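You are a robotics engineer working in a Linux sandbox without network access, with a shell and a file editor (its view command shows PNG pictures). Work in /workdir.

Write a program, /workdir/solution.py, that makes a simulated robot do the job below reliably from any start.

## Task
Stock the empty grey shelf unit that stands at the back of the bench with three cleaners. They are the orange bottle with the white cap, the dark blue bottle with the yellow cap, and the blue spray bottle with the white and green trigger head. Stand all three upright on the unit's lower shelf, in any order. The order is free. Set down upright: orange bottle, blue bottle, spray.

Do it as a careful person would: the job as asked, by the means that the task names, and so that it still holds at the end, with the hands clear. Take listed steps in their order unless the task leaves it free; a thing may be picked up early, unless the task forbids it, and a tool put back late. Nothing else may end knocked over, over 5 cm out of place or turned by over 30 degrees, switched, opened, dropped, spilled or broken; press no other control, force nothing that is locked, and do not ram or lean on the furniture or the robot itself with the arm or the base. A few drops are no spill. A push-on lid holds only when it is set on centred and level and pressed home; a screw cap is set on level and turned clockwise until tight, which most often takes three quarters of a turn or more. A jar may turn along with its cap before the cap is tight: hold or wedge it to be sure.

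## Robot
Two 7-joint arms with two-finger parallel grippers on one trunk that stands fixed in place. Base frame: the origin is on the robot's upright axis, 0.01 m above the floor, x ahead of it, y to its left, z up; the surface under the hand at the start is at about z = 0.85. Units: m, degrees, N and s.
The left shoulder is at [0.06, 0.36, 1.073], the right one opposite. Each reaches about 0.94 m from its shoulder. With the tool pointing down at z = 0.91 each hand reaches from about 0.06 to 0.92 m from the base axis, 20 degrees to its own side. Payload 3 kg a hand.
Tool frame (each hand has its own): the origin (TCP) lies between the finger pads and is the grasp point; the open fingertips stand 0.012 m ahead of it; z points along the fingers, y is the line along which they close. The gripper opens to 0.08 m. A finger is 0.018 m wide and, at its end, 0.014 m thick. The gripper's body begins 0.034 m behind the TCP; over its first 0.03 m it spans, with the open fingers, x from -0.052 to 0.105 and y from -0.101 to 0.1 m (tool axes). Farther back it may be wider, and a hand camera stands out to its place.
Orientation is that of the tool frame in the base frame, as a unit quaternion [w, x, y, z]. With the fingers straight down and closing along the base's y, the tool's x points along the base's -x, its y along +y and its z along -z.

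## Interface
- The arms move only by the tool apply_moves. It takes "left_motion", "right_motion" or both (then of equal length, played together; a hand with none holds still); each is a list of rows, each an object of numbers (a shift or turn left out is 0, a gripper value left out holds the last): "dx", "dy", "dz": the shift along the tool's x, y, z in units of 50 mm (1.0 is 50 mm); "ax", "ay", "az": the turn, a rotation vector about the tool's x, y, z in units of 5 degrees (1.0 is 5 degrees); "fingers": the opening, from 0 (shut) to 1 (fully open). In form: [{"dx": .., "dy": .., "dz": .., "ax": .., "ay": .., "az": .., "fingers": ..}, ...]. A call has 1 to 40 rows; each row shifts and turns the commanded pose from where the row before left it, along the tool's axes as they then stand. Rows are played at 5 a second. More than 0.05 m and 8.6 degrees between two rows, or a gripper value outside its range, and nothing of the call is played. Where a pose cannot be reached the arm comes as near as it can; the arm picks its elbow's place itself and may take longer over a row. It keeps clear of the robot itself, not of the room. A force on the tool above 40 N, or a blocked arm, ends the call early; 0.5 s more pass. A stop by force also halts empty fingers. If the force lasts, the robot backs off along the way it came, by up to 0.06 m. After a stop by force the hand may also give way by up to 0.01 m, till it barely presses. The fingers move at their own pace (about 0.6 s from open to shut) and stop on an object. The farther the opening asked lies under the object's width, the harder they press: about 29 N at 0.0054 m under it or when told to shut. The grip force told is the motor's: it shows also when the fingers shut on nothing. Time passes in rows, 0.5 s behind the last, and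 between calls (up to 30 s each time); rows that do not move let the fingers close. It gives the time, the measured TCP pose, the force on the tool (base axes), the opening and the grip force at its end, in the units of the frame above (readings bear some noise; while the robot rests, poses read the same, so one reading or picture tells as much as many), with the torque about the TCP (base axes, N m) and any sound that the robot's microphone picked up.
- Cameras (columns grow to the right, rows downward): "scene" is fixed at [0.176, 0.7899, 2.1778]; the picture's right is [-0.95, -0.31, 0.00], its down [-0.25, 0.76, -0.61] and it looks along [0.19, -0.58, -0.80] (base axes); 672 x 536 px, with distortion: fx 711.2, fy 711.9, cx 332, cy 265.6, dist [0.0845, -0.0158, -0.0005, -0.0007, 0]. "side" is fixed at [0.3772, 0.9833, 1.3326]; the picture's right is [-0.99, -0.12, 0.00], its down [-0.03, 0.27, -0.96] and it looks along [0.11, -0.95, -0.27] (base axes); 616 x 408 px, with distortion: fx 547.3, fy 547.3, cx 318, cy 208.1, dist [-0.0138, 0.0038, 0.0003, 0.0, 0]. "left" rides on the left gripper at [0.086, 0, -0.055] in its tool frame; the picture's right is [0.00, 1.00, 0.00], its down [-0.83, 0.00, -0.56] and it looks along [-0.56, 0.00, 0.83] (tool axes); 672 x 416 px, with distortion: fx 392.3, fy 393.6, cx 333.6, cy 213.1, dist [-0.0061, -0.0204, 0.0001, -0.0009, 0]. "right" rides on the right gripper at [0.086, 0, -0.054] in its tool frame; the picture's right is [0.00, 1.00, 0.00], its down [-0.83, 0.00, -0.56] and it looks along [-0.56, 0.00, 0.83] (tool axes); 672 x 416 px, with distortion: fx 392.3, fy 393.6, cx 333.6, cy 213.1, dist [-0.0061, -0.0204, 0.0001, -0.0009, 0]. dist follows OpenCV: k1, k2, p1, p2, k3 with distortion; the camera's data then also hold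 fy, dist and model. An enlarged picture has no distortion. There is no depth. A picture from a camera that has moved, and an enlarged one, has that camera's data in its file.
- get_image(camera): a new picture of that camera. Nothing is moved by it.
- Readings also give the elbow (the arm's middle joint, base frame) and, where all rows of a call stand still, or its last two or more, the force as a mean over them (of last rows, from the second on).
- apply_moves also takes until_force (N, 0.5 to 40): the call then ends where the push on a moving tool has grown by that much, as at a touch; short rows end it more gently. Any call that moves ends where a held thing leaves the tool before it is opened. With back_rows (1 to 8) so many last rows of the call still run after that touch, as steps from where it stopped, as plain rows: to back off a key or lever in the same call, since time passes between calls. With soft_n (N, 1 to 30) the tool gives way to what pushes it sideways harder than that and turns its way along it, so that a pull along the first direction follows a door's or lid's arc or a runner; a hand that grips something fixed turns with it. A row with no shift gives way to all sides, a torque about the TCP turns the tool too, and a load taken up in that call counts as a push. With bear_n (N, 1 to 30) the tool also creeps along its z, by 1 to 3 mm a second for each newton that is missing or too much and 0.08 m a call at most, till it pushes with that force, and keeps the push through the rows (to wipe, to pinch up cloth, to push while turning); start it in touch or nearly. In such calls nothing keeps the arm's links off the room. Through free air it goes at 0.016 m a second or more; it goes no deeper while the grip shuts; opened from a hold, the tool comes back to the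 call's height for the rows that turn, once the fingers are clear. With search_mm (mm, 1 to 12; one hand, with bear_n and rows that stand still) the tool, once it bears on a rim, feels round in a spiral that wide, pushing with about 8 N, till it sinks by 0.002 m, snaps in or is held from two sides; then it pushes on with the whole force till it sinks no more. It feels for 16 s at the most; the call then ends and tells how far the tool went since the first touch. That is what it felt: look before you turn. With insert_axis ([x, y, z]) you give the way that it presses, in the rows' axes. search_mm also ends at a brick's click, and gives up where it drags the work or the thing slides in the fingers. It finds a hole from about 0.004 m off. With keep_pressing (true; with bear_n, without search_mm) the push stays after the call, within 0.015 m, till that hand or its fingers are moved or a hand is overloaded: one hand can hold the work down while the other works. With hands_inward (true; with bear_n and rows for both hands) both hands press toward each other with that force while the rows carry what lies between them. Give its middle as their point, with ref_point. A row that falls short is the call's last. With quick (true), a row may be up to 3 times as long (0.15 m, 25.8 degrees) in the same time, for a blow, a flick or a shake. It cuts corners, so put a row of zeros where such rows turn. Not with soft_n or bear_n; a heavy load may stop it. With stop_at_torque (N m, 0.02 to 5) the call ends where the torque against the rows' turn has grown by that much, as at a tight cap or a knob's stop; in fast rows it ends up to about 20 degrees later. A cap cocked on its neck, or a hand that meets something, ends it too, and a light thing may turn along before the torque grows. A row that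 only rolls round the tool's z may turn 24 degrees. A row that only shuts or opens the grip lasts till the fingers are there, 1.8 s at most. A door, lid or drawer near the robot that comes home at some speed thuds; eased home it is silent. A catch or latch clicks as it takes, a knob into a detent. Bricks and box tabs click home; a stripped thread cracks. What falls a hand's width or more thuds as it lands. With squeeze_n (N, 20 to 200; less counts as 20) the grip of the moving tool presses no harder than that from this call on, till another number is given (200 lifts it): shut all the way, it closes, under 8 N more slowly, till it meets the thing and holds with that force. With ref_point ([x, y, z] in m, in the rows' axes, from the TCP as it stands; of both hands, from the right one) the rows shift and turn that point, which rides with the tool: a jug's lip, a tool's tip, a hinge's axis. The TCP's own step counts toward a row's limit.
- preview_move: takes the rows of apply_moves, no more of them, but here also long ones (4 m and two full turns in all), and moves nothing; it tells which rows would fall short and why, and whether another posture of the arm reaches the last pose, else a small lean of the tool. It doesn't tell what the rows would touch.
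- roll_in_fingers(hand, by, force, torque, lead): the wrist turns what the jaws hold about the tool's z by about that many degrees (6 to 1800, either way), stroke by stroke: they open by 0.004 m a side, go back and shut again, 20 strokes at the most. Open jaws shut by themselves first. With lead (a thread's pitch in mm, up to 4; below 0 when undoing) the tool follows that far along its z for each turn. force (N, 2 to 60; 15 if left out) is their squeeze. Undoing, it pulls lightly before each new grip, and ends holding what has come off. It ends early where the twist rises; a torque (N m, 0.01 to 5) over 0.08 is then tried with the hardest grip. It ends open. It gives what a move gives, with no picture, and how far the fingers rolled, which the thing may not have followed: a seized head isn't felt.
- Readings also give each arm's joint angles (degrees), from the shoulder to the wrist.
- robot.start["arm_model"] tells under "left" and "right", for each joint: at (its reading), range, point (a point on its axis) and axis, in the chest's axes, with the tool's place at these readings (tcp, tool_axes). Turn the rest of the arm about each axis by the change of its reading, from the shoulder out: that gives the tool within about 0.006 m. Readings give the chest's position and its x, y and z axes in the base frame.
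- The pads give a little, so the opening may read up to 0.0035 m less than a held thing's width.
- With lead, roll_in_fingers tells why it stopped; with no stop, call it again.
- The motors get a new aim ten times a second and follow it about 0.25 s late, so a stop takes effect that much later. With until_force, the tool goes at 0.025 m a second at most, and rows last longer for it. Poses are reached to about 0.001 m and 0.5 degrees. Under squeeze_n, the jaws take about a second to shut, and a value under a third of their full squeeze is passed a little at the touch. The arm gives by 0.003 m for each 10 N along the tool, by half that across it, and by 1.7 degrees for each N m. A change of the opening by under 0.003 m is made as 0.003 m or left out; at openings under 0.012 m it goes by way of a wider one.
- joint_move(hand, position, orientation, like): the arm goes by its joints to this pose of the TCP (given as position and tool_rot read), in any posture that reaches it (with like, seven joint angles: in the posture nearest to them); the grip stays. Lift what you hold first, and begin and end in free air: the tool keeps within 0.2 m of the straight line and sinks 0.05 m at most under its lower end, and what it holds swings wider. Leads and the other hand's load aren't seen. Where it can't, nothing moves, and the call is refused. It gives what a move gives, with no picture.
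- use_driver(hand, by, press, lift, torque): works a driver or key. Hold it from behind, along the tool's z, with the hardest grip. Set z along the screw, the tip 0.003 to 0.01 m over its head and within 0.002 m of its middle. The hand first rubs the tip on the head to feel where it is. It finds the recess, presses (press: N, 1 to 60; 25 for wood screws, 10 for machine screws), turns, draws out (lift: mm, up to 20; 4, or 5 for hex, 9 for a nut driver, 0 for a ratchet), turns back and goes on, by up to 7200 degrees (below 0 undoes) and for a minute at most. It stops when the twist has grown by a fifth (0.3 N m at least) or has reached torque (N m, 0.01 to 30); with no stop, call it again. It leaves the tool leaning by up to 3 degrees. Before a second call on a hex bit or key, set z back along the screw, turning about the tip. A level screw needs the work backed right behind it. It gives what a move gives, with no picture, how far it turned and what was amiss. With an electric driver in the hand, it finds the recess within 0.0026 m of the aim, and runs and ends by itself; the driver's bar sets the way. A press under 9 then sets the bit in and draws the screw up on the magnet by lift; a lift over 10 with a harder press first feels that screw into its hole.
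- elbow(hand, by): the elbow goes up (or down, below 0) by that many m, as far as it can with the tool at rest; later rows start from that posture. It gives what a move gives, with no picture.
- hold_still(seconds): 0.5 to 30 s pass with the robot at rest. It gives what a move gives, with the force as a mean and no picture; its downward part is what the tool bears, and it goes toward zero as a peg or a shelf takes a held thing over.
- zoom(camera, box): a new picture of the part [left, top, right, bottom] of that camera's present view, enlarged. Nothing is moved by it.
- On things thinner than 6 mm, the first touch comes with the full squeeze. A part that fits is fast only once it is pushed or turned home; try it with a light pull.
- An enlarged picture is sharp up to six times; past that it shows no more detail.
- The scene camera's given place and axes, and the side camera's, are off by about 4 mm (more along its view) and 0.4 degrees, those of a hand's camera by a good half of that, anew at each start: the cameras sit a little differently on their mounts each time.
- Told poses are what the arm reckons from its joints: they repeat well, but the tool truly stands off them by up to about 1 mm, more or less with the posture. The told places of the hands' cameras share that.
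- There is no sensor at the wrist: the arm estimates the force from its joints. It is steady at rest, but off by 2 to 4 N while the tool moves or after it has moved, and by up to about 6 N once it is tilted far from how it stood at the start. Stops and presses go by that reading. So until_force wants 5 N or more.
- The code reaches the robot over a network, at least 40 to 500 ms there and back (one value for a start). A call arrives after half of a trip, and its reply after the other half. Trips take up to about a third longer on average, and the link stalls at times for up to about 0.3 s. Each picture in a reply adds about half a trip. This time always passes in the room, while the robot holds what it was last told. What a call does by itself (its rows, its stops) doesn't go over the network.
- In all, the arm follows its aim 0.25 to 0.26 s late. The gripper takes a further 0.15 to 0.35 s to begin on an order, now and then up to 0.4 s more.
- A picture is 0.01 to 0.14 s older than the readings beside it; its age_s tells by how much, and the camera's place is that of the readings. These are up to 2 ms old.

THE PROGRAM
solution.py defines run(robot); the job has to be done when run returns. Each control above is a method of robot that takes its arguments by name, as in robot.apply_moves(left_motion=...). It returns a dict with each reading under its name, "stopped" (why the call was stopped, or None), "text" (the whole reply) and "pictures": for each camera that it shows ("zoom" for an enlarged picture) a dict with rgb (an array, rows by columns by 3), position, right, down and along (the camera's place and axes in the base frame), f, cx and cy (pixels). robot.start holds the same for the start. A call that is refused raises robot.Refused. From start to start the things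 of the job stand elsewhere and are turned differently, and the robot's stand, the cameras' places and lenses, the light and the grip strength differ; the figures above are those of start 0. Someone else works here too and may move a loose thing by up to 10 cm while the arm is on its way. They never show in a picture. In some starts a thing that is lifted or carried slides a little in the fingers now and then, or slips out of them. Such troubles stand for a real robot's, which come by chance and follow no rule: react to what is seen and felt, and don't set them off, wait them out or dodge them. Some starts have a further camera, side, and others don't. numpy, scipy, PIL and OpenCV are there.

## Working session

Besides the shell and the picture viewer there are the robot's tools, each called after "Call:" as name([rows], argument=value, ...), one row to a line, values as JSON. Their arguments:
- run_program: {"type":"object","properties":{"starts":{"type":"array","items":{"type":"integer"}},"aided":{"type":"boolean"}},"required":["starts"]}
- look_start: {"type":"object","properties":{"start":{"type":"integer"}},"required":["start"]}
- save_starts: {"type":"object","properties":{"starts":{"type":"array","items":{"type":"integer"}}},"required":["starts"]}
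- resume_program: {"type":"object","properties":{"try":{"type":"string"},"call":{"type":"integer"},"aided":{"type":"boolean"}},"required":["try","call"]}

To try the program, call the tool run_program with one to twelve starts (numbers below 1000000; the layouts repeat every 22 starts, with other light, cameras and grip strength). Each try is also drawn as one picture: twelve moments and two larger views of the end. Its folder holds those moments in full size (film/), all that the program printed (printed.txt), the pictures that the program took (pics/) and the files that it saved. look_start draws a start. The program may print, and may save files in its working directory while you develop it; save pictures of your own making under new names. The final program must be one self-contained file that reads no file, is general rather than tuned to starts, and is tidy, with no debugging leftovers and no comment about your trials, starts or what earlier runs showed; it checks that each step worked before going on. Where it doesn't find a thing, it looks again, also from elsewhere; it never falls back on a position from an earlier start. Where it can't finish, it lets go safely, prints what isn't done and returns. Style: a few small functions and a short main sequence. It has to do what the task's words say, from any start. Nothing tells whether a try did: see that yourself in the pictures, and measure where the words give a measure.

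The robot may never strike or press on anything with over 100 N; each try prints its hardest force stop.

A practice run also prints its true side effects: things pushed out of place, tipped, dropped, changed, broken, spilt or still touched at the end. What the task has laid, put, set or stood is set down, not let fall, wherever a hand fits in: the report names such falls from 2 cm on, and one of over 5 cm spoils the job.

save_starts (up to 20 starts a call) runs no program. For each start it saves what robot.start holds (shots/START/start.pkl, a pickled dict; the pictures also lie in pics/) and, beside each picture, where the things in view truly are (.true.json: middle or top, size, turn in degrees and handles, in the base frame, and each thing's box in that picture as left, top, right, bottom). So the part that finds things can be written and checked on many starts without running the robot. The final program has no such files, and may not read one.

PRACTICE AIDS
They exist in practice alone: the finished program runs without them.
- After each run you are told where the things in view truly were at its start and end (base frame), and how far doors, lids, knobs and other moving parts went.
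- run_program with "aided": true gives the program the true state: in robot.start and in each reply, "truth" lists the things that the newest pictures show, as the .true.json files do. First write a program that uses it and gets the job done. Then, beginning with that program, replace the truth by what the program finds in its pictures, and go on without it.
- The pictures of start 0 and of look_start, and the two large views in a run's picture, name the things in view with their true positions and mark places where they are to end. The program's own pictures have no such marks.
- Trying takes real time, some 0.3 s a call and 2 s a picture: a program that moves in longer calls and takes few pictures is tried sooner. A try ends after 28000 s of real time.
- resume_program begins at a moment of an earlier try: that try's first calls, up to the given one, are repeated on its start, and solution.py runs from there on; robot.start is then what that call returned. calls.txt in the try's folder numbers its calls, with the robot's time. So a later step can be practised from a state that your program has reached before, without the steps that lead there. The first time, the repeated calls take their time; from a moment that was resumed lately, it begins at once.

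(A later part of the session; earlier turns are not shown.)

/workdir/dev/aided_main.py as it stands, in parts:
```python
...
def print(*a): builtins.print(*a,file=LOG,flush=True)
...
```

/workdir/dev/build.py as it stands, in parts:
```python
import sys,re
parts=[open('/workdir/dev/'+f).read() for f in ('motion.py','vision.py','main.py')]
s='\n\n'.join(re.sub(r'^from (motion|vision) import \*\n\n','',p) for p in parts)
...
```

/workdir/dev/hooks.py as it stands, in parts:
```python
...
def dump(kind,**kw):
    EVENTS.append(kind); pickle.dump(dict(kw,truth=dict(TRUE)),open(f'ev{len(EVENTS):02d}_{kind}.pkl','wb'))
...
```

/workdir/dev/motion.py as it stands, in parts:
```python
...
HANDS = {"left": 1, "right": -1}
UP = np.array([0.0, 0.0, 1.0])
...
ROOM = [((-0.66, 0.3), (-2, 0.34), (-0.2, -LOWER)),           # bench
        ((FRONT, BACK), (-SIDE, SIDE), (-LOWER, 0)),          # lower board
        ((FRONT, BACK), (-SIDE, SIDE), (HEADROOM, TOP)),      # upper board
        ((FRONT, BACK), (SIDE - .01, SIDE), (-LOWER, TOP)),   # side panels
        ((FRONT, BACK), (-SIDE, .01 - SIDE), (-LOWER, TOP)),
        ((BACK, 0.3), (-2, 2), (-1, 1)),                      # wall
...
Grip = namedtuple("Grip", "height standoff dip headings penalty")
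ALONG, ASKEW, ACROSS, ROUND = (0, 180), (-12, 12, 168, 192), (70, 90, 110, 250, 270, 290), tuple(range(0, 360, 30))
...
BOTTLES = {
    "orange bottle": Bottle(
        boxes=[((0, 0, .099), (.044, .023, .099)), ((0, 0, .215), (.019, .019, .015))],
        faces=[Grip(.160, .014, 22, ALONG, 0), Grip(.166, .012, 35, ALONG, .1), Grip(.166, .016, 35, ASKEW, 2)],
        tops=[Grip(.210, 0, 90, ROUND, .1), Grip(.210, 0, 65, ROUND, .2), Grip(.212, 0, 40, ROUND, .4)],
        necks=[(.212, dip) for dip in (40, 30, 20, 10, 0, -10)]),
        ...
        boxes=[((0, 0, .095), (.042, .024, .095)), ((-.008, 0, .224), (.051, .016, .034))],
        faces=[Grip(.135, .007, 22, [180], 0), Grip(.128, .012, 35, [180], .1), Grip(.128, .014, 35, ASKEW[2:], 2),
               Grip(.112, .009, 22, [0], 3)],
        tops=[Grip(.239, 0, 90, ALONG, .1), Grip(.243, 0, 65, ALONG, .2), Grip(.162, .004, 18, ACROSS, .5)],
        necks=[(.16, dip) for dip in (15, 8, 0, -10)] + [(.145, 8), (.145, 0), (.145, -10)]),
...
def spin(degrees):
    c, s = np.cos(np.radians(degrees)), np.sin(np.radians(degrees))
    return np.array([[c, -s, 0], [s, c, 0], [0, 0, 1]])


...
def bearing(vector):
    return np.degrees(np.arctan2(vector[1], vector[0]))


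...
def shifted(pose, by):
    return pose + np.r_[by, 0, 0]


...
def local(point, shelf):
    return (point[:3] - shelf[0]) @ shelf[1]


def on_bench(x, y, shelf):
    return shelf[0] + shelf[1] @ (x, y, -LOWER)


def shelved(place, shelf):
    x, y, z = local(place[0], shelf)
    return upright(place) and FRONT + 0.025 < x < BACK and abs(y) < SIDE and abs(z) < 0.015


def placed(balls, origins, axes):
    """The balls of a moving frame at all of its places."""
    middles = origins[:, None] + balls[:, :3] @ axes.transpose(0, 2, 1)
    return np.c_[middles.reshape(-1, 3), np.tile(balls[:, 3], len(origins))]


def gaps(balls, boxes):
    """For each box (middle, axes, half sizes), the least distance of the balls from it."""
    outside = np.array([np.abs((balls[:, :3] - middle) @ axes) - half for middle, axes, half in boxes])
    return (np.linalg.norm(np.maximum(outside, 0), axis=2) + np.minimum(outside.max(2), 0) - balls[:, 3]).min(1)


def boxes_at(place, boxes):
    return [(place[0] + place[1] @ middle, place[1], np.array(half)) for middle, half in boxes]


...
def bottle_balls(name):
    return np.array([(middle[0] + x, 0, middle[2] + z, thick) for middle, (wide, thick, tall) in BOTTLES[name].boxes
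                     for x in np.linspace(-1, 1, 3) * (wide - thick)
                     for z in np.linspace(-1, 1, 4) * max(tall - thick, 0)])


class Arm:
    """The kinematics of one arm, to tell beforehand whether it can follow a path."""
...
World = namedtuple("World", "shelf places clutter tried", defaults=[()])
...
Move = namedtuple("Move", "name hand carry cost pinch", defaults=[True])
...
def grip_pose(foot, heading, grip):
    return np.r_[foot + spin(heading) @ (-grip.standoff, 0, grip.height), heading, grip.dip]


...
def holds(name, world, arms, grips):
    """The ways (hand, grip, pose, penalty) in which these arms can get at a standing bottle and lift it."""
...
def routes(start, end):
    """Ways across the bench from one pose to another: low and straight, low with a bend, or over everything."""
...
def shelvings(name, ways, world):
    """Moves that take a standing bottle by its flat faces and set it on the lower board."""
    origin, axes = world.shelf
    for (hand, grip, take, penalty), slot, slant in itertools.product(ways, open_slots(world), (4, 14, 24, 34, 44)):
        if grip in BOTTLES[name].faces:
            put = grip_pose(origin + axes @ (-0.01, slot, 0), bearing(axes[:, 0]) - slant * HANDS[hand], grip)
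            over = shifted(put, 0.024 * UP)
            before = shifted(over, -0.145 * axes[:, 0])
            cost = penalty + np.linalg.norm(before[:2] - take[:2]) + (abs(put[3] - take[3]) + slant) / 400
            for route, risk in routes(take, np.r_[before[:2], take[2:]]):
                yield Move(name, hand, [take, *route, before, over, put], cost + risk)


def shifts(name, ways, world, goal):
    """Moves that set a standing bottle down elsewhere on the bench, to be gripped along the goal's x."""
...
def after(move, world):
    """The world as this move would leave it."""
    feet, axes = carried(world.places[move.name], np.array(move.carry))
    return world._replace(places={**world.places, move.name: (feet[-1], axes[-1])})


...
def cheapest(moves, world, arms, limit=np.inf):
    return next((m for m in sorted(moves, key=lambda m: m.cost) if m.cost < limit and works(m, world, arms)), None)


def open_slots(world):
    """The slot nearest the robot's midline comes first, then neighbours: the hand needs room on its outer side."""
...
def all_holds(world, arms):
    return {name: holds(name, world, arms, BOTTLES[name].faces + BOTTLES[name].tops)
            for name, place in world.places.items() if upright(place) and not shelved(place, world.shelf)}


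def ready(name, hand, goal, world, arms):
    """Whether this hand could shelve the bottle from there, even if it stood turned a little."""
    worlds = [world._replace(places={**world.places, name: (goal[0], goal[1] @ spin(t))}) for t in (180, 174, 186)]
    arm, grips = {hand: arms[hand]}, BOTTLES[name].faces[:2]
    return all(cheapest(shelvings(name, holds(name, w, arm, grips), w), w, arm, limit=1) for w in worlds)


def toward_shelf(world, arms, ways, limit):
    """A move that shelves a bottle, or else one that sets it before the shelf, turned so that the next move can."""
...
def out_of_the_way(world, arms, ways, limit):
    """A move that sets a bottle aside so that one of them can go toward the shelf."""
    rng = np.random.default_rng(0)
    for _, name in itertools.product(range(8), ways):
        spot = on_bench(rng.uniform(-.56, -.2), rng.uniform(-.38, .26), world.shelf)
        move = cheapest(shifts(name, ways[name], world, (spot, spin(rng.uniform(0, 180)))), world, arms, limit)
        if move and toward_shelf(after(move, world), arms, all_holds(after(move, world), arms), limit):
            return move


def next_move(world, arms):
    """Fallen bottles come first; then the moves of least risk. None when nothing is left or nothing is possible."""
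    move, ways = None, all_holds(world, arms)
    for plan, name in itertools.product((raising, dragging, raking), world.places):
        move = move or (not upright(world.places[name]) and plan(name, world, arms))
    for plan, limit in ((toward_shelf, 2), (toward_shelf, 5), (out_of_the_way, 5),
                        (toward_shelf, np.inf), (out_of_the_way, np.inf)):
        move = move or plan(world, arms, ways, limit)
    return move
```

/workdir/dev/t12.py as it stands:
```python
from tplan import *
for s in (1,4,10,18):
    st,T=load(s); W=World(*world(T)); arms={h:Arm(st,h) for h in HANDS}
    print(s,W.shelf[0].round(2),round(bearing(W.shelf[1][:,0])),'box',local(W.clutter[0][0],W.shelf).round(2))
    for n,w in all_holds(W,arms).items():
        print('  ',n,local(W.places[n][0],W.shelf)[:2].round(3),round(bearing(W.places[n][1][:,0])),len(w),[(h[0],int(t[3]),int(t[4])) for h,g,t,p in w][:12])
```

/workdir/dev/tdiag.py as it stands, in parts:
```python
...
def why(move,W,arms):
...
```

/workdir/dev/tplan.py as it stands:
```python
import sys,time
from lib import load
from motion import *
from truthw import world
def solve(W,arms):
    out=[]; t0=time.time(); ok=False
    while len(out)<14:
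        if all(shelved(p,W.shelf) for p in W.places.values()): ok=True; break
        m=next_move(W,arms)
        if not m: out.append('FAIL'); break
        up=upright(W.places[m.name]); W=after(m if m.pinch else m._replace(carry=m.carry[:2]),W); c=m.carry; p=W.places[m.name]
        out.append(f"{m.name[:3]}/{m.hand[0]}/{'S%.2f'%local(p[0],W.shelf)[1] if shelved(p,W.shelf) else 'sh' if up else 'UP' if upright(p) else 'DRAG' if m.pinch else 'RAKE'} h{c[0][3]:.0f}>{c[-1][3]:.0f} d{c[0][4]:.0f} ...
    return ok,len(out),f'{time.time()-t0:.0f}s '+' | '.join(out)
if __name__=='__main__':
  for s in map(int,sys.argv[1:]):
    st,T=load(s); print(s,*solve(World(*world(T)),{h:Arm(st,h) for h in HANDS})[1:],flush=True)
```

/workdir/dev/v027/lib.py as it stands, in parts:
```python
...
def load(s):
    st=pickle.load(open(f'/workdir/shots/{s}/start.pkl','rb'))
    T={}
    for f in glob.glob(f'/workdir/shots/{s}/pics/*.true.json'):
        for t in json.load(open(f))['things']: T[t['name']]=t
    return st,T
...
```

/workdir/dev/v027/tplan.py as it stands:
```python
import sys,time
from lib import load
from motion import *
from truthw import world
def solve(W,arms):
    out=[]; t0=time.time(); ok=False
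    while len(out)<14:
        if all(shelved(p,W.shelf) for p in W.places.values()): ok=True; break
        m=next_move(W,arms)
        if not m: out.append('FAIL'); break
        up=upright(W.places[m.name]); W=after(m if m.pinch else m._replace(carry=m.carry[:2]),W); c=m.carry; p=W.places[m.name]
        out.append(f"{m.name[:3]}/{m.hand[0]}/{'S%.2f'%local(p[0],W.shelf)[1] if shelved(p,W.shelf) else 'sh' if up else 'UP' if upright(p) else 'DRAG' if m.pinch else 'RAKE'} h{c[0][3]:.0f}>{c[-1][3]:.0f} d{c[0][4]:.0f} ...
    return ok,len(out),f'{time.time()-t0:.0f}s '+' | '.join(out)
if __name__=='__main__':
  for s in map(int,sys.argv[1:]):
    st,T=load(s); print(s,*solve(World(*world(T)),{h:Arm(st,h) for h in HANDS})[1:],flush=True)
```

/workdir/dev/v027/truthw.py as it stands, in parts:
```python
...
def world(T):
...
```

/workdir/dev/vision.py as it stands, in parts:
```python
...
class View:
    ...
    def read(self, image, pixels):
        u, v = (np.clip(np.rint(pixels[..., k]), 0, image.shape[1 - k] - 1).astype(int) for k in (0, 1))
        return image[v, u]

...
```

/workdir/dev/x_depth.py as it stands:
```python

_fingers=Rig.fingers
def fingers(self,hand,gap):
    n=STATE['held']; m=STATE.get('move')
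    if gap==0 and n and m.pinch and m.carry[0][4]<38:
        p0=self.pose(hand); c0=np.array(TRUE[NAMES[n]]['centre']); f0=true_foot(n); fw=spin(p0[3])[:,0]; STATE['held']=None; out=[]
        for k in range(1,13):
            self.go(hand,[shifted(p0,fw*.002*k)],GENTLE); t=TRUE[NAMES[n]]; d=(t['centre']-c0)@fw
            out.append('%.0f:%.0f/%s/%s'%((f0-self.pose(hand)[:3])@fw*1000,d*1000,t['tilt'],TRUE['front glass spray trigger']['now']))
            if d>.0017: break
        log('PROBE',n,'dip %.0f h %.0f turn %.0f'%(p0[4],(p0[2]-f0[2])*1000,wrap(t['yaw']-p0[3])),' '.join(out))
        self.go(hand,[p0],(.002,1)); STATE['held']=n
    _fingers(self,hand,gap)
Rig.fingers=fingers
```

```bash
cd /workdir/dev; python - <<'E'
s=open('motion.py').read()
s=s.replace("Grip(.128, .014, 35, ASKEW[2:], 2),\n               Grip(.112, .009, 22, [0], 3)]","Grip(.128, .014, 35, ASKEW[2:], 2)]")
s=s.replace("Grip(.243, 0, 65, ALONG, .2), Grip(.162, .004, 18, ACROSS, .5)],","""Grip(.243, 0, 65, ALONG, .2), Grip(.243, 0, 65, ASKEW, .6),
              Grip(.243, .018, 35, [180], .5), Grip(.162, .004, 18, ACROSS, 3), Grip(.105, .018, 35, (-12, 0, 12), 3)],""")
s=s.replace("""    for plan, limit in ((toward_shelf, 2), (toward_shelf, 5), (out_of_the_way, 5),
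                        (toward_shelf, np.inf), (out_of_the_way, np.inf)):""","""    for limit, plan in itertools.product((2, 5, np.inf), (toward_shelf, out_of_the_way)):""")
s=s.replace("itertools.product(range(8), ways)","itertools.product(range(16), ways)").replace("rng.uniform(0, 180)","rng.uniform(0, 360)")
open('motion.py','w').write(s)
E
export OMP_NUM_THREADS=1; python t12.py | grep spray; python tplan.py 1 10 11 > o1.txt 2>&1 & python tplan.py 4 18 > o2.txt 2>&1; wait; cat o1.txt o2.txt
```

```text
   spray [-0.163 -0.019] 10 6 [('l', -2, 65), ('l', -80, 18), ('l', -60, 18), ('r', 10, 65), ('r', -2, 65), ('r', 22, 65)]
   spray [-0.151 -0.048] -96 3 [('l', -96, 35), ('l', -84, 35), ('r', 84, 35)]
   spray [-0.192  0.039] -101 9 [('l', 67, 65), ('l', -89, 35), ('r', 79, 22), ('r', 79, 35), ('r', 67, 35), ('r', 91, 35), ('r', 79, 65), ('r', 67, 65), ('r', 79, 35)]
   spray [-0.314  0.092] 60 16 [('l', -120, 22), ('l', -120, 35), ('l', -108, 35), ('l', 60, 90), ('l', -120, 90), ('l', 60, 65), ('l', -120, 65), ('l', 48, 65), ('l', -132, 65), ('l', -108, 65), ('l', -120, 35), ('l', 48, 35)]
1 6 24s blu/r/sh h127>-2 d65 | blu/l/S0.13 h-62>-26 d35 | spr/l/sh h-2>-134 d65 | spr/r/S-0.00 h58>2 d35 | ora/r/sh h-4>40 d90 | ora/r/S-0.13 h40>22 d35
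10 6 40s spr/r/sh h79>-1 d65 | spr/r/S-0.12 h-1>4 d22 | blu/l/sh h36>-60 d90 | blu/l/S-0.00 h-60>-34 d22 | ora/l/sh h-24>-42 d90 | ora/l/S0.12 h-42>-14 d35
11 7 54s spr/l/sh h-77>16 d90 | blu/r/S-0.12 h-24>4 d22 | ora/l/sh h52>-15 d65 | spr/r/sh h16>120 d65 | spr/l/S0.00 h-60>-4 d35 | ora/l/sh h15>-42 d65 | ora/l/S0.13 h-42>-14 d22
4 5 402s spr/r/sh h84>44 d35 | spr/r/S-0.00 h44>36 d22 | ora/l/S0.13 h54>-2 d35 | blu/l/sh h-73>16 d65 | blu/r/S-0.13 h16>6 d35 HIGH
18 5 30s spr/l/S-0.00 h-120>-37 d35 | ora/l/sh h-44>-45 d90 | ora/l/S0.12 h-45>-27 d22 | blu/l/sh h47>16 d90 | blu/l/S-0.12 h16>-7 d22
```

```bash
cd /workdir/dev; cat > t13.py <<'E'
from tplan import *
import pickle
st,T=load(4); W=World(*world(T)); arms={h:Arm(st,h) for h in HANDS}
for k in range(3):
    t0=time.time(); m=next_move(W,arms); W=after(m,W); print(m.name,round(m.cost,2),'%.0fs'%(time.time()-t0))
pickle.dump(tuple(W),open('w4.pkl','wb'))
n='blue bottle'; ways=all_holds(W,arms); print(open_slots(W),[(h[0],int(t[3]),int(t[4])) for h,g,t,p in ways[n]])
middle=np.mean(open_slots(W))
for hand, x, y, slant in itertools.product(HANDS, (-.2, -.27, -.35), (-.14, -.07, 0, .07, .14,.21), (42, 60, 22,0)):
    goal = on_bench(x, middle + y, W.shelf), W.shelf[1] @ spin(-slant * HANDS[hand])
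    if ready(n,hand,goal,W,arms):
        m=cheapest(shifts(n,ways[n],W,goal),W,arms); print(hand,x,y,slant,m and round(m.cost,2),end=' | ')
E
OMP_NUM_THREADS=1 python t13.py; cat tdiag.py
```

```text
spray 0.57 2s
spray 0.15 2s
orange bottle 0.57 2s
[np.float64(-0.125)] [('l', -73, 22), ('l', -73, 35), ('l', -85, 35), ('l', -103, 65), ('l', -73, 65), ('l', -103, 40), ('l', -73, 40), ('l', -43, 40), ('r', 107, 90), ('r', -73, 90), ('r', -43, 90), ('r', -13, 90), ('r', 17, 90), ('r', 47, 90), ('r', 77, 90), ('r', 107, 65), ('r', -73, 65), ('r', -43, 65), ('r', -13, 65), ('r', 17, 65), ('r', 47, 65), ('r', 77, 65), ('r', 107, 40), ('r', -43, 40), ('r', 47, 40), ('r', 77, 40)]
import sys,collections
from lib import load
import motion
from motion import *
from truthw import world
def why(move,W,arms):
    res={}
    def tracer(frame,event,arg):
        if frame.f_code.co_name not in('load_clear','arm_clear','follow'): return None
        frame.f_trace_lines=False
        def loc(fr,ev,a):
            if ev=='return':
                L=fr.f_locals; f=fr.f_code.co_name
                if f=='follow':
                    if a is None: res['ik']=('reach' if 'room' not in L or np.linalg.norm(L['error'])>=0.002 or L['room'].min()>=6 else 'j%d'%(L['room'].argmin()+1))
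                elif a: res['r']='OK'
                elif f=='load_clear': res['r']='edge' if 'x' in L else 'load%d'%((1 if len(L['near'])==1 else 2)+(gaps(L['load'],L['near'])-np.minimum(MARGIN,L['at_rest']-.003)).argmin())
                elif 'ik' in res: res['r']=res['ik']
                elif 'links' in L: g=gaps(L['links'],L['things']); res['r']='links%d'%g.argmin() if g.min()<MARGIN else 'self'
                elif 'body' in L: g=gaps(L['body'],L['things']); res['r']='body%d%s'%(g.argmin(),'+' if g.min()>0 else '')
                else: res['r']='own'
            return loc
        return loc
    sys.settrace(tracer); works(move,W,arms); sys.settrace(None); return res['r']
def explain(plan,n,W,arms):
    C=collections.Counter(); old=motion.cheapest
    def ch(moves,W,arms,limit=99):
        for m in moves: C[why(m,W,arms)]+=1
    motion.cheapest=ch; plan(n,W,arms); motion.cheapest=old
    return dict(C.most_common(7))
if __name__=='__main__':
  import pickle
  from tfall import fallen
  for a in sys.argv[1:]:
    if ':' in a:
        run,ev=a.split(':'); e=pickle.load(open(f'/workdir/runs/{run}/ev{ev}_survey.pkl','rb')); W=World(*e['world']); st,T=load(int(run.split('start')[1])%22)
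    else: st,W,*_=fallen(int(a))
    arms={h:Arm(st,h) for h in HANDS}
    for n in W.places:
        if not upright(W.places[n]):
            e,t,r=lying(n,W); print(a,n,local(e,W.shelf).round(3),round(t),round(r))
            for p in (dragging,raking): print('   ',p.__name__,explain(p,n,W,arms))
```

```bash
cd /workdir/dev; cat > t14.py <<'E'
from tdiag import *
import pickle
st,T=load(4); W=World(*pickle.load(open('w4.pkl','rb'))); arms={h:Arm(st,h) for h in HANDS}; n='blue bottle'
for hand,x,y,slant in [('right',-.2,.14,42),('right',-.2,.14,22),('right',-.2,.07,22),('right',-.27,.07,22),('right',-.35,0,42),('right',-.35,.14,60)]:
    g=on_bench(x,-.125+y,W.shelf), W.shelf[1]@spin(-slant*HANDS[hand]); w=W._replace(places={**W.places,n:g}); arm={hand:arms[hand]}
    H=holds(n,w,arm,BOTTLES[n].faces[:2]); print(x,y,slant,[(int(m.carry[-1][3]),int(m.carry[-1][4]),why(m,w,arm)) for m in list(shelvings(n,H,w))[3::5]])
E
OMP_NUM_THREADS=1 python t14.py
```

```text
-0.2 0.14 42 [(6, 22, 'j5'), (16, 22, 'j5'), (26, 22, 'body8'), (36, 22, 'body8'), (46, 22, 'body4'), (6, 35, 'j6'), (16, 35, 'j6'), (26, 35, 'body8+'), (36, 35, 'body4'), (46, 35, 'body4')]
-0.2 0.14 22 []
-0.2 0.07 22 []
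-0.27 0.07 22 []
-0.35 0 42 []
-0.35 0.14 60 [(6, 35, 'j6'), (16, 35, 'j3'), (26, 35, 'body8+'), (36, 35, 'body4'), (46, 35, 'body4')]
```

```bash
cd /workdir/dev; sed -i 's/open_slots(world), (4, 14, 24, 34, 44))/open_slots(world), range(2, 45, 6))/' motion.py; export OMP_NUM_THREADS=1; python t14.py | cut -c1-400; python tplan.py $(seq 0 2 21) > o1.txt 2>&1 & python tplan.py $(seq 1 2 21) > o2.txt 2>&1; wait; cat > digest.py <<'E'
import sys,re
for l in sys.stdin:
    a=l.strip().split(' ',3); print(*a[:3],' | '.join(m for m in a[3].split(' | ') if 'spr' in m or re.search('FAIL|ASK|HIGH',m)))
E
cat o1.txt o2.txt | sort -n | python digest.py
```

```text
-0.2 0.14 42 [(4, 22, 'j5'), (10, 22, 'j5'), (16, 22, 'j5'), (22, 22, 'body8+'), (28, 22, 'body8'), (34, 22, 'body8'), (40, 22, 'body8'), (46, 22, 'body4'), (4, 35, 'body11+'), (10, 35, 'j6'), (16, 35, 'j6'), (22, 35, 'j6'), (28, 35, 'body8+'), (34, 35, 'body4+'), (40, 35, 'body4'), (46, 35, 'body4')]
-0.2 0.14 22 []
-0.2 0.07 22 []
-0.27 0.07 22 []
-0.35 0 42 []
-0.35 0.14 60 [(4, 35, 'body11+'), (10, 35, 'j6'), (16, 35, 'j3'), (22, 35, 'j3'), (28, 35, 'body8+'), (34, 35, 'body4+'), (40, 35, 'body4'), (46, 35, 'body4')]
0 5 14s spr/l/sh h1>-121 d90 | spr/r/S-0.00 h59>37 d22
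1 6 31s spr/l/sh h-2>-134 d65 | spr/r/S-0.00 h58>0 d35
2 5 11s spr/l/sh h-25>-45 d65 | spr/l/S0.13 h-45>-29 d22
3 6 26s spr/r/sh h-30>126 d90 | spr/l/S0.12 h-54>-20 d35
4 5 12s spr/r/sh h84>44 d35 | spr/r/S-0.00 h44>34 d22
5 5 13s spr/l/sh h-40>54 d65 | spr/r/S0.00 h54>38 d22
6 6 11s spr/r/sh h-22>-39 d65 | spr/l/S0.12 h-39>-23 d22
7 4 8s spr/r/S-0.00 h93>37 d35
8 6 10s spr/r/sh h5>121 d90 | spr/l/S0.00 h-59>-31 d35
9 5 8s spr/l/sh h-33>-118 d90 | spr/r/S0.00 h62>40 d22
10 5 6s spr/r/S-0.12 h79>26 d35
11 6 49s spr/r/sh h103>-60 d65 | spr/l/S-0.00 h-60>-20 d22
12 4 12s spr/r/S-0.00 h97>34 d22
13 6 14s spr/r/sh h32>46 d65 | spr/r/S-0.00 h46>36 d22
14 6 24s spr/r/sh h-51>123 d90 | spr/l/S-0.13 h-57>-41 d22
15 5 13s spr/l/sh h-112>-40 d22 | spr/l/S0.12 h-40>-24 d22
16 5 8s spr/l/sh h-114>-37 d22 | spr/l/S0.12 h-37>-9 d35
17 5 8s spr/l/sh h-60>43 d65 | spr/r/S-0.00 h55>27 d35
18 5 12s spr/l/S-0.00 h-120>-35 d35
19 5 15s spr/r/sh h5>-56 d90 | spr/l/S-0.00 h-56>-34 d22
20 6 13s spr/l/sh h-11>49 d65 | spr/r/S-0.00 h49>39 d35
21 6 9s spr/l/sh h-36>-35 d90 | spr/l/S-0.12 h-35>-25 d22
```

```bash
cd /workdir/dev; cat > trand.py <<'E'
import sys,pickle,signal
from tplan import *
import motion
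L=[World(*world(load(s)[1])) for s in range(22)]
SP=np.array([local(p[0],W.shelf)[:2] for W in L for p in W.places.values()])
def rand(seed):
    rng=np.random.default_rng(seed); W=L[seed%22]; d=np.r_[rng.uniform(-.008,.008),rng.uniform(-.02,.02),rng.uniform(-.008,.008)]
    shelf=(W.shelf[0]+d,W.shelf[1]@spin(rng.uniform(-1,1))); W=World(shelf,{},[(c+d,a,h) for c,a,h in W.clutter])
    for n in BOTTLES:
        while True:
            x,y=SP[rng.integers(66)]+rng.normal(0,.025,2); q=(on_bench(x,y,shelf),spin(rng.uniform(0,360)))
            others=[b for o,a in W.places.items() for b in boxes_at(a,BOTTLES[o].boxes)]+W.clutter+boxes_at(W.shelf,[(np.mean(s,1),np.ptp(s,axis=1)/2) for s in ROOM[1:]])
            if -0.62<x<-.145 and y<0.27 and gaps(placed(bottle_balls(n),q[0][None],q[1][None]),others).min()>0.03: W.places[n]=q; break
    return load(seed%22)[0],W
class Late(Exception): pass
def late(*a): raise Late
if __name__=='__main__':
  signal.signal(signal.SIGALRM,late)
  for seed in eval(sys.argv[1]):
    st,W=rand(seed); signal.alarm(int(sys.argv[2]))
    try: ok,k,t=solve(W,{h:Arm(st,h) for h in HANDS})
    except Late: ok,k,t=False,0,'LATE'
    print(seed,'OK' if ok else 'BAD',k,t if not ok or 'HIGH' in t or 'ASK' in t else t.split()[0],flush=True)
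E
export OMP_NUM_THREADS=1; python trand.py "range(0,88,2)" 300 > o1.txt 2>&1 & python trand.py "range(1,88,2)" 300 > o2.txt 2>&1; wait; cat o1.txt o2.txt | sort -n | awk 'NF==4&&$2=="OK"{printf "%s:%s/%s ",$1,$3,$4;next}{print "\n"$0}'
```

```text
Still running in the background as job /tmp/bash_jobs.1000/0a69e587d9b3 (pid 4237).
```

```bash
cat /tmp/bash_jobs.1000/0a69e587d9b3/stdout /tmp/bash_jobs.1000/0a69e587d9b3/stderr
```

```text
0:6/10s 1:5/20s 2:6/10s 3:6/12s 4:5/10s 5:6/14s 6:5/10s 7:5/6s 8:5/8s 9:6/10s 10:6/9s 11:8/87s 12:6/17s 13:5/23s 14:6/220s 15:6/20s 16:5/9s 17:5/13s 
18 OK 5 45s blu/l/S0.00 h-67>-30 d35 | ora/r/S-0.12 h28>-2 d35 | spr/l/sh h-129>-94 d18 ASKEW | spr/r/sh h16>116 d65 | spr/l/S0.12 h-64>-30 d22
19:6/8s 20:6/16s 21:5/6s 22:4/5s 23:5/18s 24:6/10s 25:4/6s 26:6/12s 27:4/5s 28:6/40s 29:5/9s 30:4/3s 31:6/10s 32:6/10s 33:7/66s 34:6/17s 35:6/12s 36:5/33s 37:5/6s 38:6/16s 39:6/11s 
40 OK 7 40s ora/l/sh h-58>-46 d90 | ora/l/S-0.00 h-46>-30 d22 | blu/r/sh h107>44 d65 | blu/l/S0.12 h-46>-24 d22 | spr/l/sh h-93>-80 d35 ASKEW | spr/l/sh h-68>-124 d90 | spr/r/S-0.12 h56>4 d35
41:5/10s 42:5/12s 43:6/7s 44:5/10s 45:7/85s 46:6/10s 47:4/6s 48:6/11s 49:5/16s 50:6/10s 51:5/9s 52:5/7s 53:6/10s 54:7/25s 55:6/34s 56:5/6s 57:4/6s 
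58 BAD 0 LATE
59:4/5s 60:6/6s 61:4/5s 62:6/19s 63:6/12s 64:5/9s 65:6/13s 66:5/10s 67:5/19s 68:5/13s 69:5/32s 70:6/10s 71:5/28s 72:6/25s 73:5/8s 74:5/7s 75:5/8s 76:5/98s 77:6/15s 78:6/10s 79:5/8s 80:5/11s 81:6/7s 82:7/59s 83:5/6s 84:5/9s 85:4/11s 86:6/21s 87:7/124s 
```

```bash
cd /workdir/dev; cat > t15.py <<'E'
from trand import *
for seed in map(int,sys.argv[1:]):
    st,W=rand(seed); arms={h:Arm(st,h) for h in HANDS}; print(seed,'shelf',W.shelf[0].round(3),round(bearing(W.shelf[1][:,0])),flush=True)
    while not all(shelved(p,W.shelf) for p in W.places.values()):
        ways=all_holds(W,arms); m=toward_shelf(W,arms,ways,2)
        if not m:
            for n,p in W.places.items(): print('  ',n,local(p[0],W.shelf)[:2].round(3),round(bearing(p[1][:,0])),[(h[0],int(t[3]),int(t[4])) for h,g,t,_ in ways.get(n,[])][:7])
            print('   ready',{n:sum(ready(n,hand,(on_bench(x,np.mean(open_slots(W))+y,W.shelf),W.shelf[1]@spin(-sl*HANDS[hand])),W,arms) for hand,x,y,sl in itertools.product(HANDS,(-.2,-.27,-.35),(-.14,-.07,0,.07,.14),(42,60,22))) for n in ways},flush=True)
            break
        W=after(m,W)
E
export OMP_NUM_THREADS=1; python t15.py 58 14 11 > o1.txt 2>&1 & python t15.py 87 76 45 > o2.txt 2>&1; wait; cat o1.txt o2.txt
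```

```text
58 shelf [0.854 0.1   0.917] 2
   orange bottle [-0.44  -0.344] 50 [('l', -130, 22), ('l', -130, 35), ('l', -118, 35), ('l', -130, 65), ('l', -100, 65), ('l', -130, 40), ('l', -100, 40)]
   blue bottle [-0.01  -0.125] 138 []
   spray [-0.01 -0.  ] 156 []
   ready {'orange bottle': 0}
14 shelf [0.862 0.079 0.924] 4
   orange bottle [-0.568  0.019] -102 [('l', -114, 35), ('l', -102, 90), ('l', -72, 90), ('l', -42, 90), ('l', -12, 90), ('l', 17, 90), ('l', 47, 90)]
   blue bottle [-0.01  -0.125] 30 []
   spray [-0.01 -0.  ] 152 []
   ready {'orange bottle': 0}
11 shelf [0.926 0.112 0.942] -1
   orange bottle [-0.205  0.053] 47 [('l', 46, 90), ('l', -133, 90), ('l', -103, 90), ('l', -73, 90), ('l', -103, 65), ('l', -73, 65), ('l', -43, 65)]
   blue bottle [-0.475  0.052] 133 [('l', -107, 90), ('l', -77, 90), ('l', -47, 90), ('l', -17, 90), ('l', 12, 90), ('l', 42, 90), ('l', 72, 90)]
   spray [-0.233 -0.07 ] 74 [('l', -94, 65), ('r', 73, 65), ('r', 61, 65), ('r', 85, 65), ('r', 61, 35), ('r', 73, 35)]
   ready {'orange bottle': 0, 'blue bottle': 0, 'spray': 4}
87 shelf [0.892 0.238 0.932] 7
   orange bottle [-0.01  -0.125] -175 []
   blue bottle [-0.582 -0.284] -27 [('l', -26, 35), ('l', -14, 35), ('l', -26, 90), ('l', 3, 90), ('l', 33, 90), ('l', -116, 90), ('l', -86, 90)]
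   spray [-0.326  0.139] -42 [('l', -41, 90), ('l', -41, 65), ('l', -53, 65), ('l', -29, 65), ('l', 48, 18), ('l', 68, 18), ('l', -111, 18)]
   ready {'blue bottle': 0, 'spray': 13}
76 shelf [0.893 0.102 0.931] 0
   orange bottle [-0.289 -0.033] -12 [('l', -11, 90), ('l', 18, 90), ('l', 48, 90), ('l', -131, 90), ('l', -101, 90), ('l', -71, 90), ('l', -41, 90)]
   blue bottle [-0.183  0.02 ] 112 [('l', -67, 22), ('l', -67, 35), ('l', -79, 35), ('l', -55, 35), ('l', -127, 90), ('l', -97, 90), ('l', -37, 90)]
   spray [-0.54  0.16] 82 [('l', -98, 22), ('l', -98, 35), ('l', -110, 35), ('l', -98, 90), ('l', -98, 65), ('l', 69, 65), ('l', -110, 65)]
   ready {'orange bottle': 1, 'blue bottle': 0, 'spray': 0}
45 shelf [ 0.926 -0.072  0.93 ] -1
   orange bottle [-0.01   0.125] 153 []
   blue bottle [-0.51   0.132] -134 [('l', -134, 22), ('l', 45, 22), ('l', -134, 35), ('l', 45, 35), ('l', -122, 35), ('l', 33, 35), ('l', -134, 90)]
   spray [-0.438 -0.164] 17 [('r', 16, 90), ('r', 16, 65), ('r', 4, 65), ('r', 28, 65), ('r', 86, 18), ('r', 106, 18), ('r', -53, 18)]
   ready {'blue bottle': 0, 'spray': 16}
```

```bash
cd /workdir/dev; cat > t16.py <<'E'
from trand import *
from tdiag import why
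import collections
def stuck(seed):
    if seed==4: return load(4)[0],World(*pickle.load(open('w4.pkl','rb')))
    st,W=rand(seed); arms={h:Arm(st,h) for h in HANDS}
    while (m:=toward_shelf(W,arms,all_holds(W,arms),2)): W=after(m,W)
    return st,W
for seed in map(int,sys.argv[1:]):
    st,W=stuck(seed); arms={h:Arm(st,h) for h in HANDS}; pickle.dump(tuple(W),open(f'w{seed}.pkl','wb'))
    n=[n for n,p in W.places.items() if not shelved(p,W.shelf)][0]; slot=max(open_slots(W),key=abs); hand='left' if slot>0 else 'right'; print(seed,n,open_slots(W),hand)
    o,A=W.shelf
    for g in BOTTLES[n].faces[:2]:
      for x,dy in ((-.01,0),(.015,0),(-.028,0),(-.01,.02),(.015,.02)):
        out=[]
        for sl in range(2,45,6):
            put=grip_pose(o+A@(x,slot+dy*np.sign(slot),0),bearing(A[:,0])-sl*HANDS[hand],g); over=shifted(put,.024*UP); before=shifted(over,-.145*A[:,0])
            w=W._replace(places={**W.places,n:(o+A@(x-.145,slot+dy*np.sign(slot),.024),spin(put[3]+180))})
            out.append(why(Move(n,hand,[before,over,put],0),w,arms))
        print('  ',g.dip,x,dy,*out)
    print('   goals with holds',sum(bool(holds(n,W._replace(places={**W.places,n:(on_bench(x,slot+y,W.shelf),A@spin(180-sl*HANDS[hand]))}),{hand:arms[hand]},BOTTLES[n].faces[:2])) for x,y,sl in itertools.product((-.2,-.27,-.35),(-.14,-.07,0,.07,.14),(42,60,22))))
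E
export OMP_NUM_THREADS=1; python t16.py 58 4 > o1.txt 2>&1 & python t16.py 14 > o2.txt 2>&1; wait; cat o1.txt o2.txt
```

```text
58 orange bottle [np.float64(0.12499999999999997)] left
   22 -0.01 0 j6 j6 j6 j6 j6 body3+ body3 body3
   22 0.015 0 body11 body11+ j6 j6 body3+ body3 body3 body3
   22 -0.028 0 j6 j6 j6 j6 j6 body3+ body3 body3
   22 -0.01 0.02 j6 j6 j6 j6 body3 body3 body3 body3
   22 0.015 0.02 body11+ j6 j6 body3+ body3 body3 body3 body3
   35 -0.01 0 body12+ j3 OK j1 body2+ body3+ body3 body3
   35 0.015 0 body11 body11 body2+ body2+ body2 body2 body2 body2
   35 -0.028 0 OK j3 OK j1 j1 OK body3 body3
   35 -0.01 0.02 OK j3 OK j1 body3+ body3 body3 body3
   35 0.015 0.02 body2+ body2+ body2+ body2+ body3 body3 body3 body3
   goals with holds 21
4 blue bottle [np.float64(-0.125)] right
   22 -0.01 0 j7 j7 j6 body8+ body8 body8 body8 body4
   22 0.015 0 body11 body11+ j6 body8+ body8 body8 body8 body4
   22 -0.028 0 j6 j6 j6 body8+ body8 body8 body8 body4
   22 -0.01 0.02 j7 j6 body8+ body8 body8 body8 body4 body4
   22 0.015 0.02 body11+ j6 body8+ body8 body8 body4 body4 body4
   35 -0.01 0 body11+ j7 j7 OK body8+ body4+ body4 body4
   35 0.015 0 body11 body11+ body11+ OK body4+ body4 body4 body4
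   35 -0.028 0 OK j7 j7 reach body8+ body8+ body4 body4
   35 -0.01 0.02 j7 j7 j7 body8+ body4 body4 body4 body4
   35 0.015 0.02 body11+ j7 j7 body4+ body4 body4 body4 body4
   goals with holds 11
14 orange bottle [np.float64(0.12499999999999997)] left
   22 -0.01 0 j6 j6 j6 j6 j6 body3+ body3 body3
   22 0.015 0 body12 body12+ j6 j6 body3+ body3 body3 body3
   22 -0.028 0 j6 j6 j6 j6 j6 body3+ body3 body3
   22 -0.01 0.02 j6 j6 j6 j6 body3 body3 body3 body3
   22 0.015 0.02 body11+ j6 j6 body3+ body3 body3 body3 body3
   35 -0.01 0 body12+ j3 j3 OK body2+ body3+ body3 body3
   35 0.015 0 body12 body12 body2+ body2+ body2 body2 body2 body2
   35 -0.028 0 OK j3 j3 OK j1 j1 body3 body3
   35 -0.01 0.02 OK j3 j3 j1 body3+ body3 body3 body3
   35 0.015 0.02 body11+ body2+ body2+ body2+ body3 body3 body3 body3
   goals with holds 23
```

```bash
cd /workdir/dev; python - <<'E'
s=open('motion.py').read()
old=s[s.index('    for (hand, grip, take, penalty), slot, slant in'):s.index('            for route, risk in routes(take, np.r_[before')]
new='''    spots = itertools.product((-0.01, -0.024), open_slots(world))
    for (hand, grip, take, penalty), (x, y), slant in itertools.product(ways, spots, range(2, 45, 6)):
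        if grip in BOTTLES[name].faces:
            put = grip_pose(origin + axes @ (x, y, 0), bearing(axes[:, 0]) - slant * HANDS[hand], grip)
            over = shifted(put, 0.024 * UP)
            before = shifted(over, -(0.155 + x) * axes[:, 0])
            cost = penalty + np.linalg.norm(before[:2] - take[:2]) + (abs(put[3] - take[3]) + slant) / 400 - 5 * x
'''
s=s.replace(old,new); open('motion.py','w').write(s)
E
export OMP_NUM_THREADS=1; python trand.py "[58,11,76,33]" 300 > o1.txt 2>&1 & python trand.py "[14,87,45,82]" 300 > o2.txt 2>&1; wait; cat o1.txt o2.txt; python build.py hooks.py x_depth.py
```

```text
58 OK 6 22s
11 OK 8 98s
76 OK 5 15s
33 OK 6 23s
14 OK 6 29s
87 OK 7 186s
45 OK 7 74s
82 OK 7 83s
980 lines
```

Call:
run_program(starts=[111,0,17,4], aided=true)

```text
start 111: the program ran to its end; ended at 468 s after 209 calls; force stops 0; side effects: none; picture: runs/031_start111/film.png
truly, at the start (base frame, m): bathroom cleaner bottle middle [0.392, 0.109, 0.969], turned -4.0 degrees; lower display shelf top [0.925, -0.073, 0.926], turned -92.0 degrees; toilet gel bottle middle [0.393, 0.014, 0.95], turned 67.0 degrees; glass cleaner spray middle [0.753, -0.088, 0.985], turned 10.0 degrees; bathroom cleaner cap middle [0.392, 0.109, 1.071], turned -4.0 degrees; toilet gel cap middle [0.393, 0.014, 1.051], turned 67.0 degrees; front glass spray trigger middle [0.722, -0.093, 1.07], turned to -0.0 degrees (shut 0.0, open 20.0); boxed bulb middle [0.717, -0.311, 0.914], turned -80.0 degrees; print key middle [0.743, -0.517, 0.958], slid to -0.0 (shut 0.0, open 0.002); clear key middle [0.741, -0.572, 0.958], slid to -0.0 (shut 0.0, open 0.002)
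truly, at the end (base frame, m): bathroom cleaner bottle middle [0.897, -0.198, 1.039], turned -1.0 degrees; lower display shelf top [0.925, -0.073, 0.926], turned -92.0 degrees; toilet gel bottle middle [0.917, 0.052, 1.02], turned 150.0 degrees; glass cleaner spray middle [0.923, -0.07, 1.055], turned -151.0 degrees
truly, parts that move: front glass spray trigger turns from 0 (shut) to 20 (open) degrees: -0 at the start, -0 to -0 on the way, -0 at the end; print key slides from 0 (shut) to 2 (open) mm: -0 at the start, -0 to -0 on the way, -0 at the end; clear key slides from 0 (shut) to 2 (open) mm: -0 at the start, -0 to -0 on the way, -0 at the end; labeller roll lid turns from 0 (shut) to 105 (open) degrees: -0 at the start, -0 to -0 on the way, -0 at the end
All three stand on the lower shelf.

start 0: the program ran to its end; ended at 363 s after 157 calls; force stops 0; side effects: none; picture: runs/031_start0/film.png
truly, at the start (base frame, m): bathroom cleaner bottle middle [0.37, 0.163, 0.963], turned 33.0 degrees; lower display shelf top [0.886, 0.024, 0.92], turned -91.0 degrees; toilet gel bottle middle [0.271, -0.296, 0.944], turned 2.0 degrees; glass cleaner spray middle [0.422, -0.036, 0.979], turned 1.0 degrees; bathroom cleaner cap middle [0.37, 0.163, 1.065], turned 33.0 degrees; front glass spray trigger middle [0.39, -0.036, 1.063], turned to -0.0 degrees (shut 0.0, open 20.0); toilet gel cap middle [0.271, -0.296, 1.045], turned 2.0 degrees; boxed bulb middle [0.67, -0.284, 0.908], turned -79.0 degrees; print key middle [0.715, -0.425, 0.952], slid to -0.0 (shut 0.0, open 0.002)
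truly, at the end (base frame, m): bathroom cleaner bottle middle [0.877, 0.148, 1.033], turned -6.0 degrees; lower display shelf top [0.886, 0.024, 0.92], turned -91.0 degrees; toilet gel bottle middle [0.874, -0.1, 1.014], turned 1.0 degrees; glass cleaner spray middle [0.882, 0.029, 1.049], turned -143.0 degrees
truly, parts that move: front glass spray trigger turns from 0 (shut) to 20 (open) degrees: -0 at the start, -0 to -0 on the way, -0 at the end; print key slides from 0 (shut) to 2 (open) mm: -0 at the start, -0 to -0 on the way, -0 at the end; left bench drawer slides from 0 (shut) to 330 (open) mm: 0 at the start, 0 to 0 on the way, 0 at the end; labeller roll lid turns from 0 (shut) to 105 (open) degrees: -0 at the start, -0 to -0 on the way, -0 at the end; clear key slides from 0 (shut) to 2 (open) mm: -0 at the start, -0 to -0 on the way, -0 at the end
All three stand on the lower shelf.

start 17: the program ran to its end; ended at 826 s after 363 calls; force stops 0; side effects: none; picture: runs/031_start17/film.png
truly, at the start (base frame, m): bathroom cleaner bottle middle [0.421, 0.129, 0.98], turned -30.0 degrees; lower display shelf top [0.904, -0.021, 0.937], turned -95.0 degrees; toilet gel bottle middle [0.453, -0.272, 0.961], turned 119.0 degrees; glass cleaner spray middle [0.578, 0.154, 0.996], turned 132.0 degrees; toilet gel cap middle [0.453, -0.272, 1.062], turned 119.0 degrees; front glass spray trigger middle [0.599, 0.131, 1.081], turned to -0.0 degrees (shut 0.0, open 20.0); bathroom cleaner cap middle [0.421, 0.129, 1.082], turned -30.0 degrees; boxed bulb middle [0.68, -0.264, 0.925], turned -83.0 degrees; print key middle [0.697, -0.453, 0.969], slid to -0.0 (shut 0.0, open 0.002); clear key middle [0.691, -0.508, 0.969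], slid to -0.0 (shut 0.0, open 0.002); labeller roll lid middle [0.78, -0.491, 0.973], turned to -0.0 degrees (shut 0.0, open 105.0); price labeller middle [0.736, -0.548, 0.975], turned -95.0 degrees
truly, at the end (base frame, m): bathroom cleaner bottle middle [0.884, -0.147, 1.051], turned -4.0 degrees; lower display shelf top [0.904, -0.021, 0.937], turned -95.0 degrees; toilet gel bottle middle [0.896, -0.022, 1.031], turned 178.0 degrees; glass cleaner spray middle [0.914, 0.1, 1.066], turned 161.0 degrees
truly, parts that move: front glass spray trigger turns from 0 (shut) to 20 (open) degrees: -0 at the start, -0 to -0 on the way, -0 at the end; print key slides from 0 (shut) to 2 (open) mm: -0 at the start, -0 to -0 on the way, -0 at the end; clear key slides from 0 (shut) to 2 (open) mm: -0 at the start, -0 to -0 on the way, -0 at the end; labeller roll lid turns from 0 (shut) to 105 (open) degrees: -0 at the start, -0 to -0 on the way, -0 at the end; left bench drawer slides from 0 (shut) to 330 (open) mm: 0 at the start, 0 to 0 on the way, 0 at the end; order carton left flap turns from -90 (shut) to 60 (open) degrees: 33.4 at the start, 33.4 to 33.4 on the way, 33.4 at the end; order carton back flap turns from -90 (shut) to 60 (open) degrees: 37.3 at the start, 37.3 to 37.3 on the way, 37.3 at the end; order carton front flap turns from -90 (shut) to 60 (open) degrees: 28.2 at the start, 28.2 to 28.2 on the way, 28.2 at the end
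All three stand on the lower shelf.

start 4: the program ran to its end; ended at 339 s after 164 calls; force stops 0; side effects: none; picture: runs/031_start4/film.png
truly, at the start (base frame, m): bathroom cleaner bottle middle [0.406, 0.186, 0.963], turned 54.0 degrees; lower display shelf top [0.889, 0.05, 0.92], turned -88.0 degrees; toilet gel bottle middle [0.529, -0.272, 0.944], turned 107.0 degrees; glass cleaner spray middle [0.741, 0.005, 0.979], turned -96.0 degrees; bathroom cleaner cap middle [0.406, 0.186, 1.065], turned 54.0 degrees; toilet gel cap middle [0.529, -0.272, 1.045], turned 107.0 degrees; front glass spray trigger middle [0.744, 0.036, 1.064], turned to -0.0 degrees (shut 0.0, open 20.0); boxed bulb middle [0.695, -0.203, 0.908], turned -76.0 degrees
truly, at the end (base frame, m): bathroom cleaner bottle middle [0.875, 0.172, 1.033], turned -4.0 degrees; lower display shelf top [0.889, 0.05, 0.92], turned -88.0 degrees; toilet gel bottle middle [0.871, -0.078, 1.014], turned -178.0 degrees; glass cleaner spray middle [0.885, 0.052, 1.049], turned -139.0 degrees
truly, parts that move: front glass spray trigger turns from 0 (shut) to 20 (open) degrees: -0 at the start, -0 to -0 on the way, -0 at the end; print key slides from 0 (shut) to 2 (open) mm: -0 at the start, -0 to -0 on the way, -0 at the end; labeller roll lid turns from 0 (shut) to 105 (open) degrees: -0 at the start, -0 to -0 on the way, -0 at the end; clear key slides from 0 (shut) to 2 (open) mm: -0 at the start, -0 to -0 on the way, -0 at the end; left bench drawer slides from 0 (shut) to 330 (open) mm: 0 at the start, 0 to 0 on the way, 0 at the end
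All three stand on the lower shelf.
```

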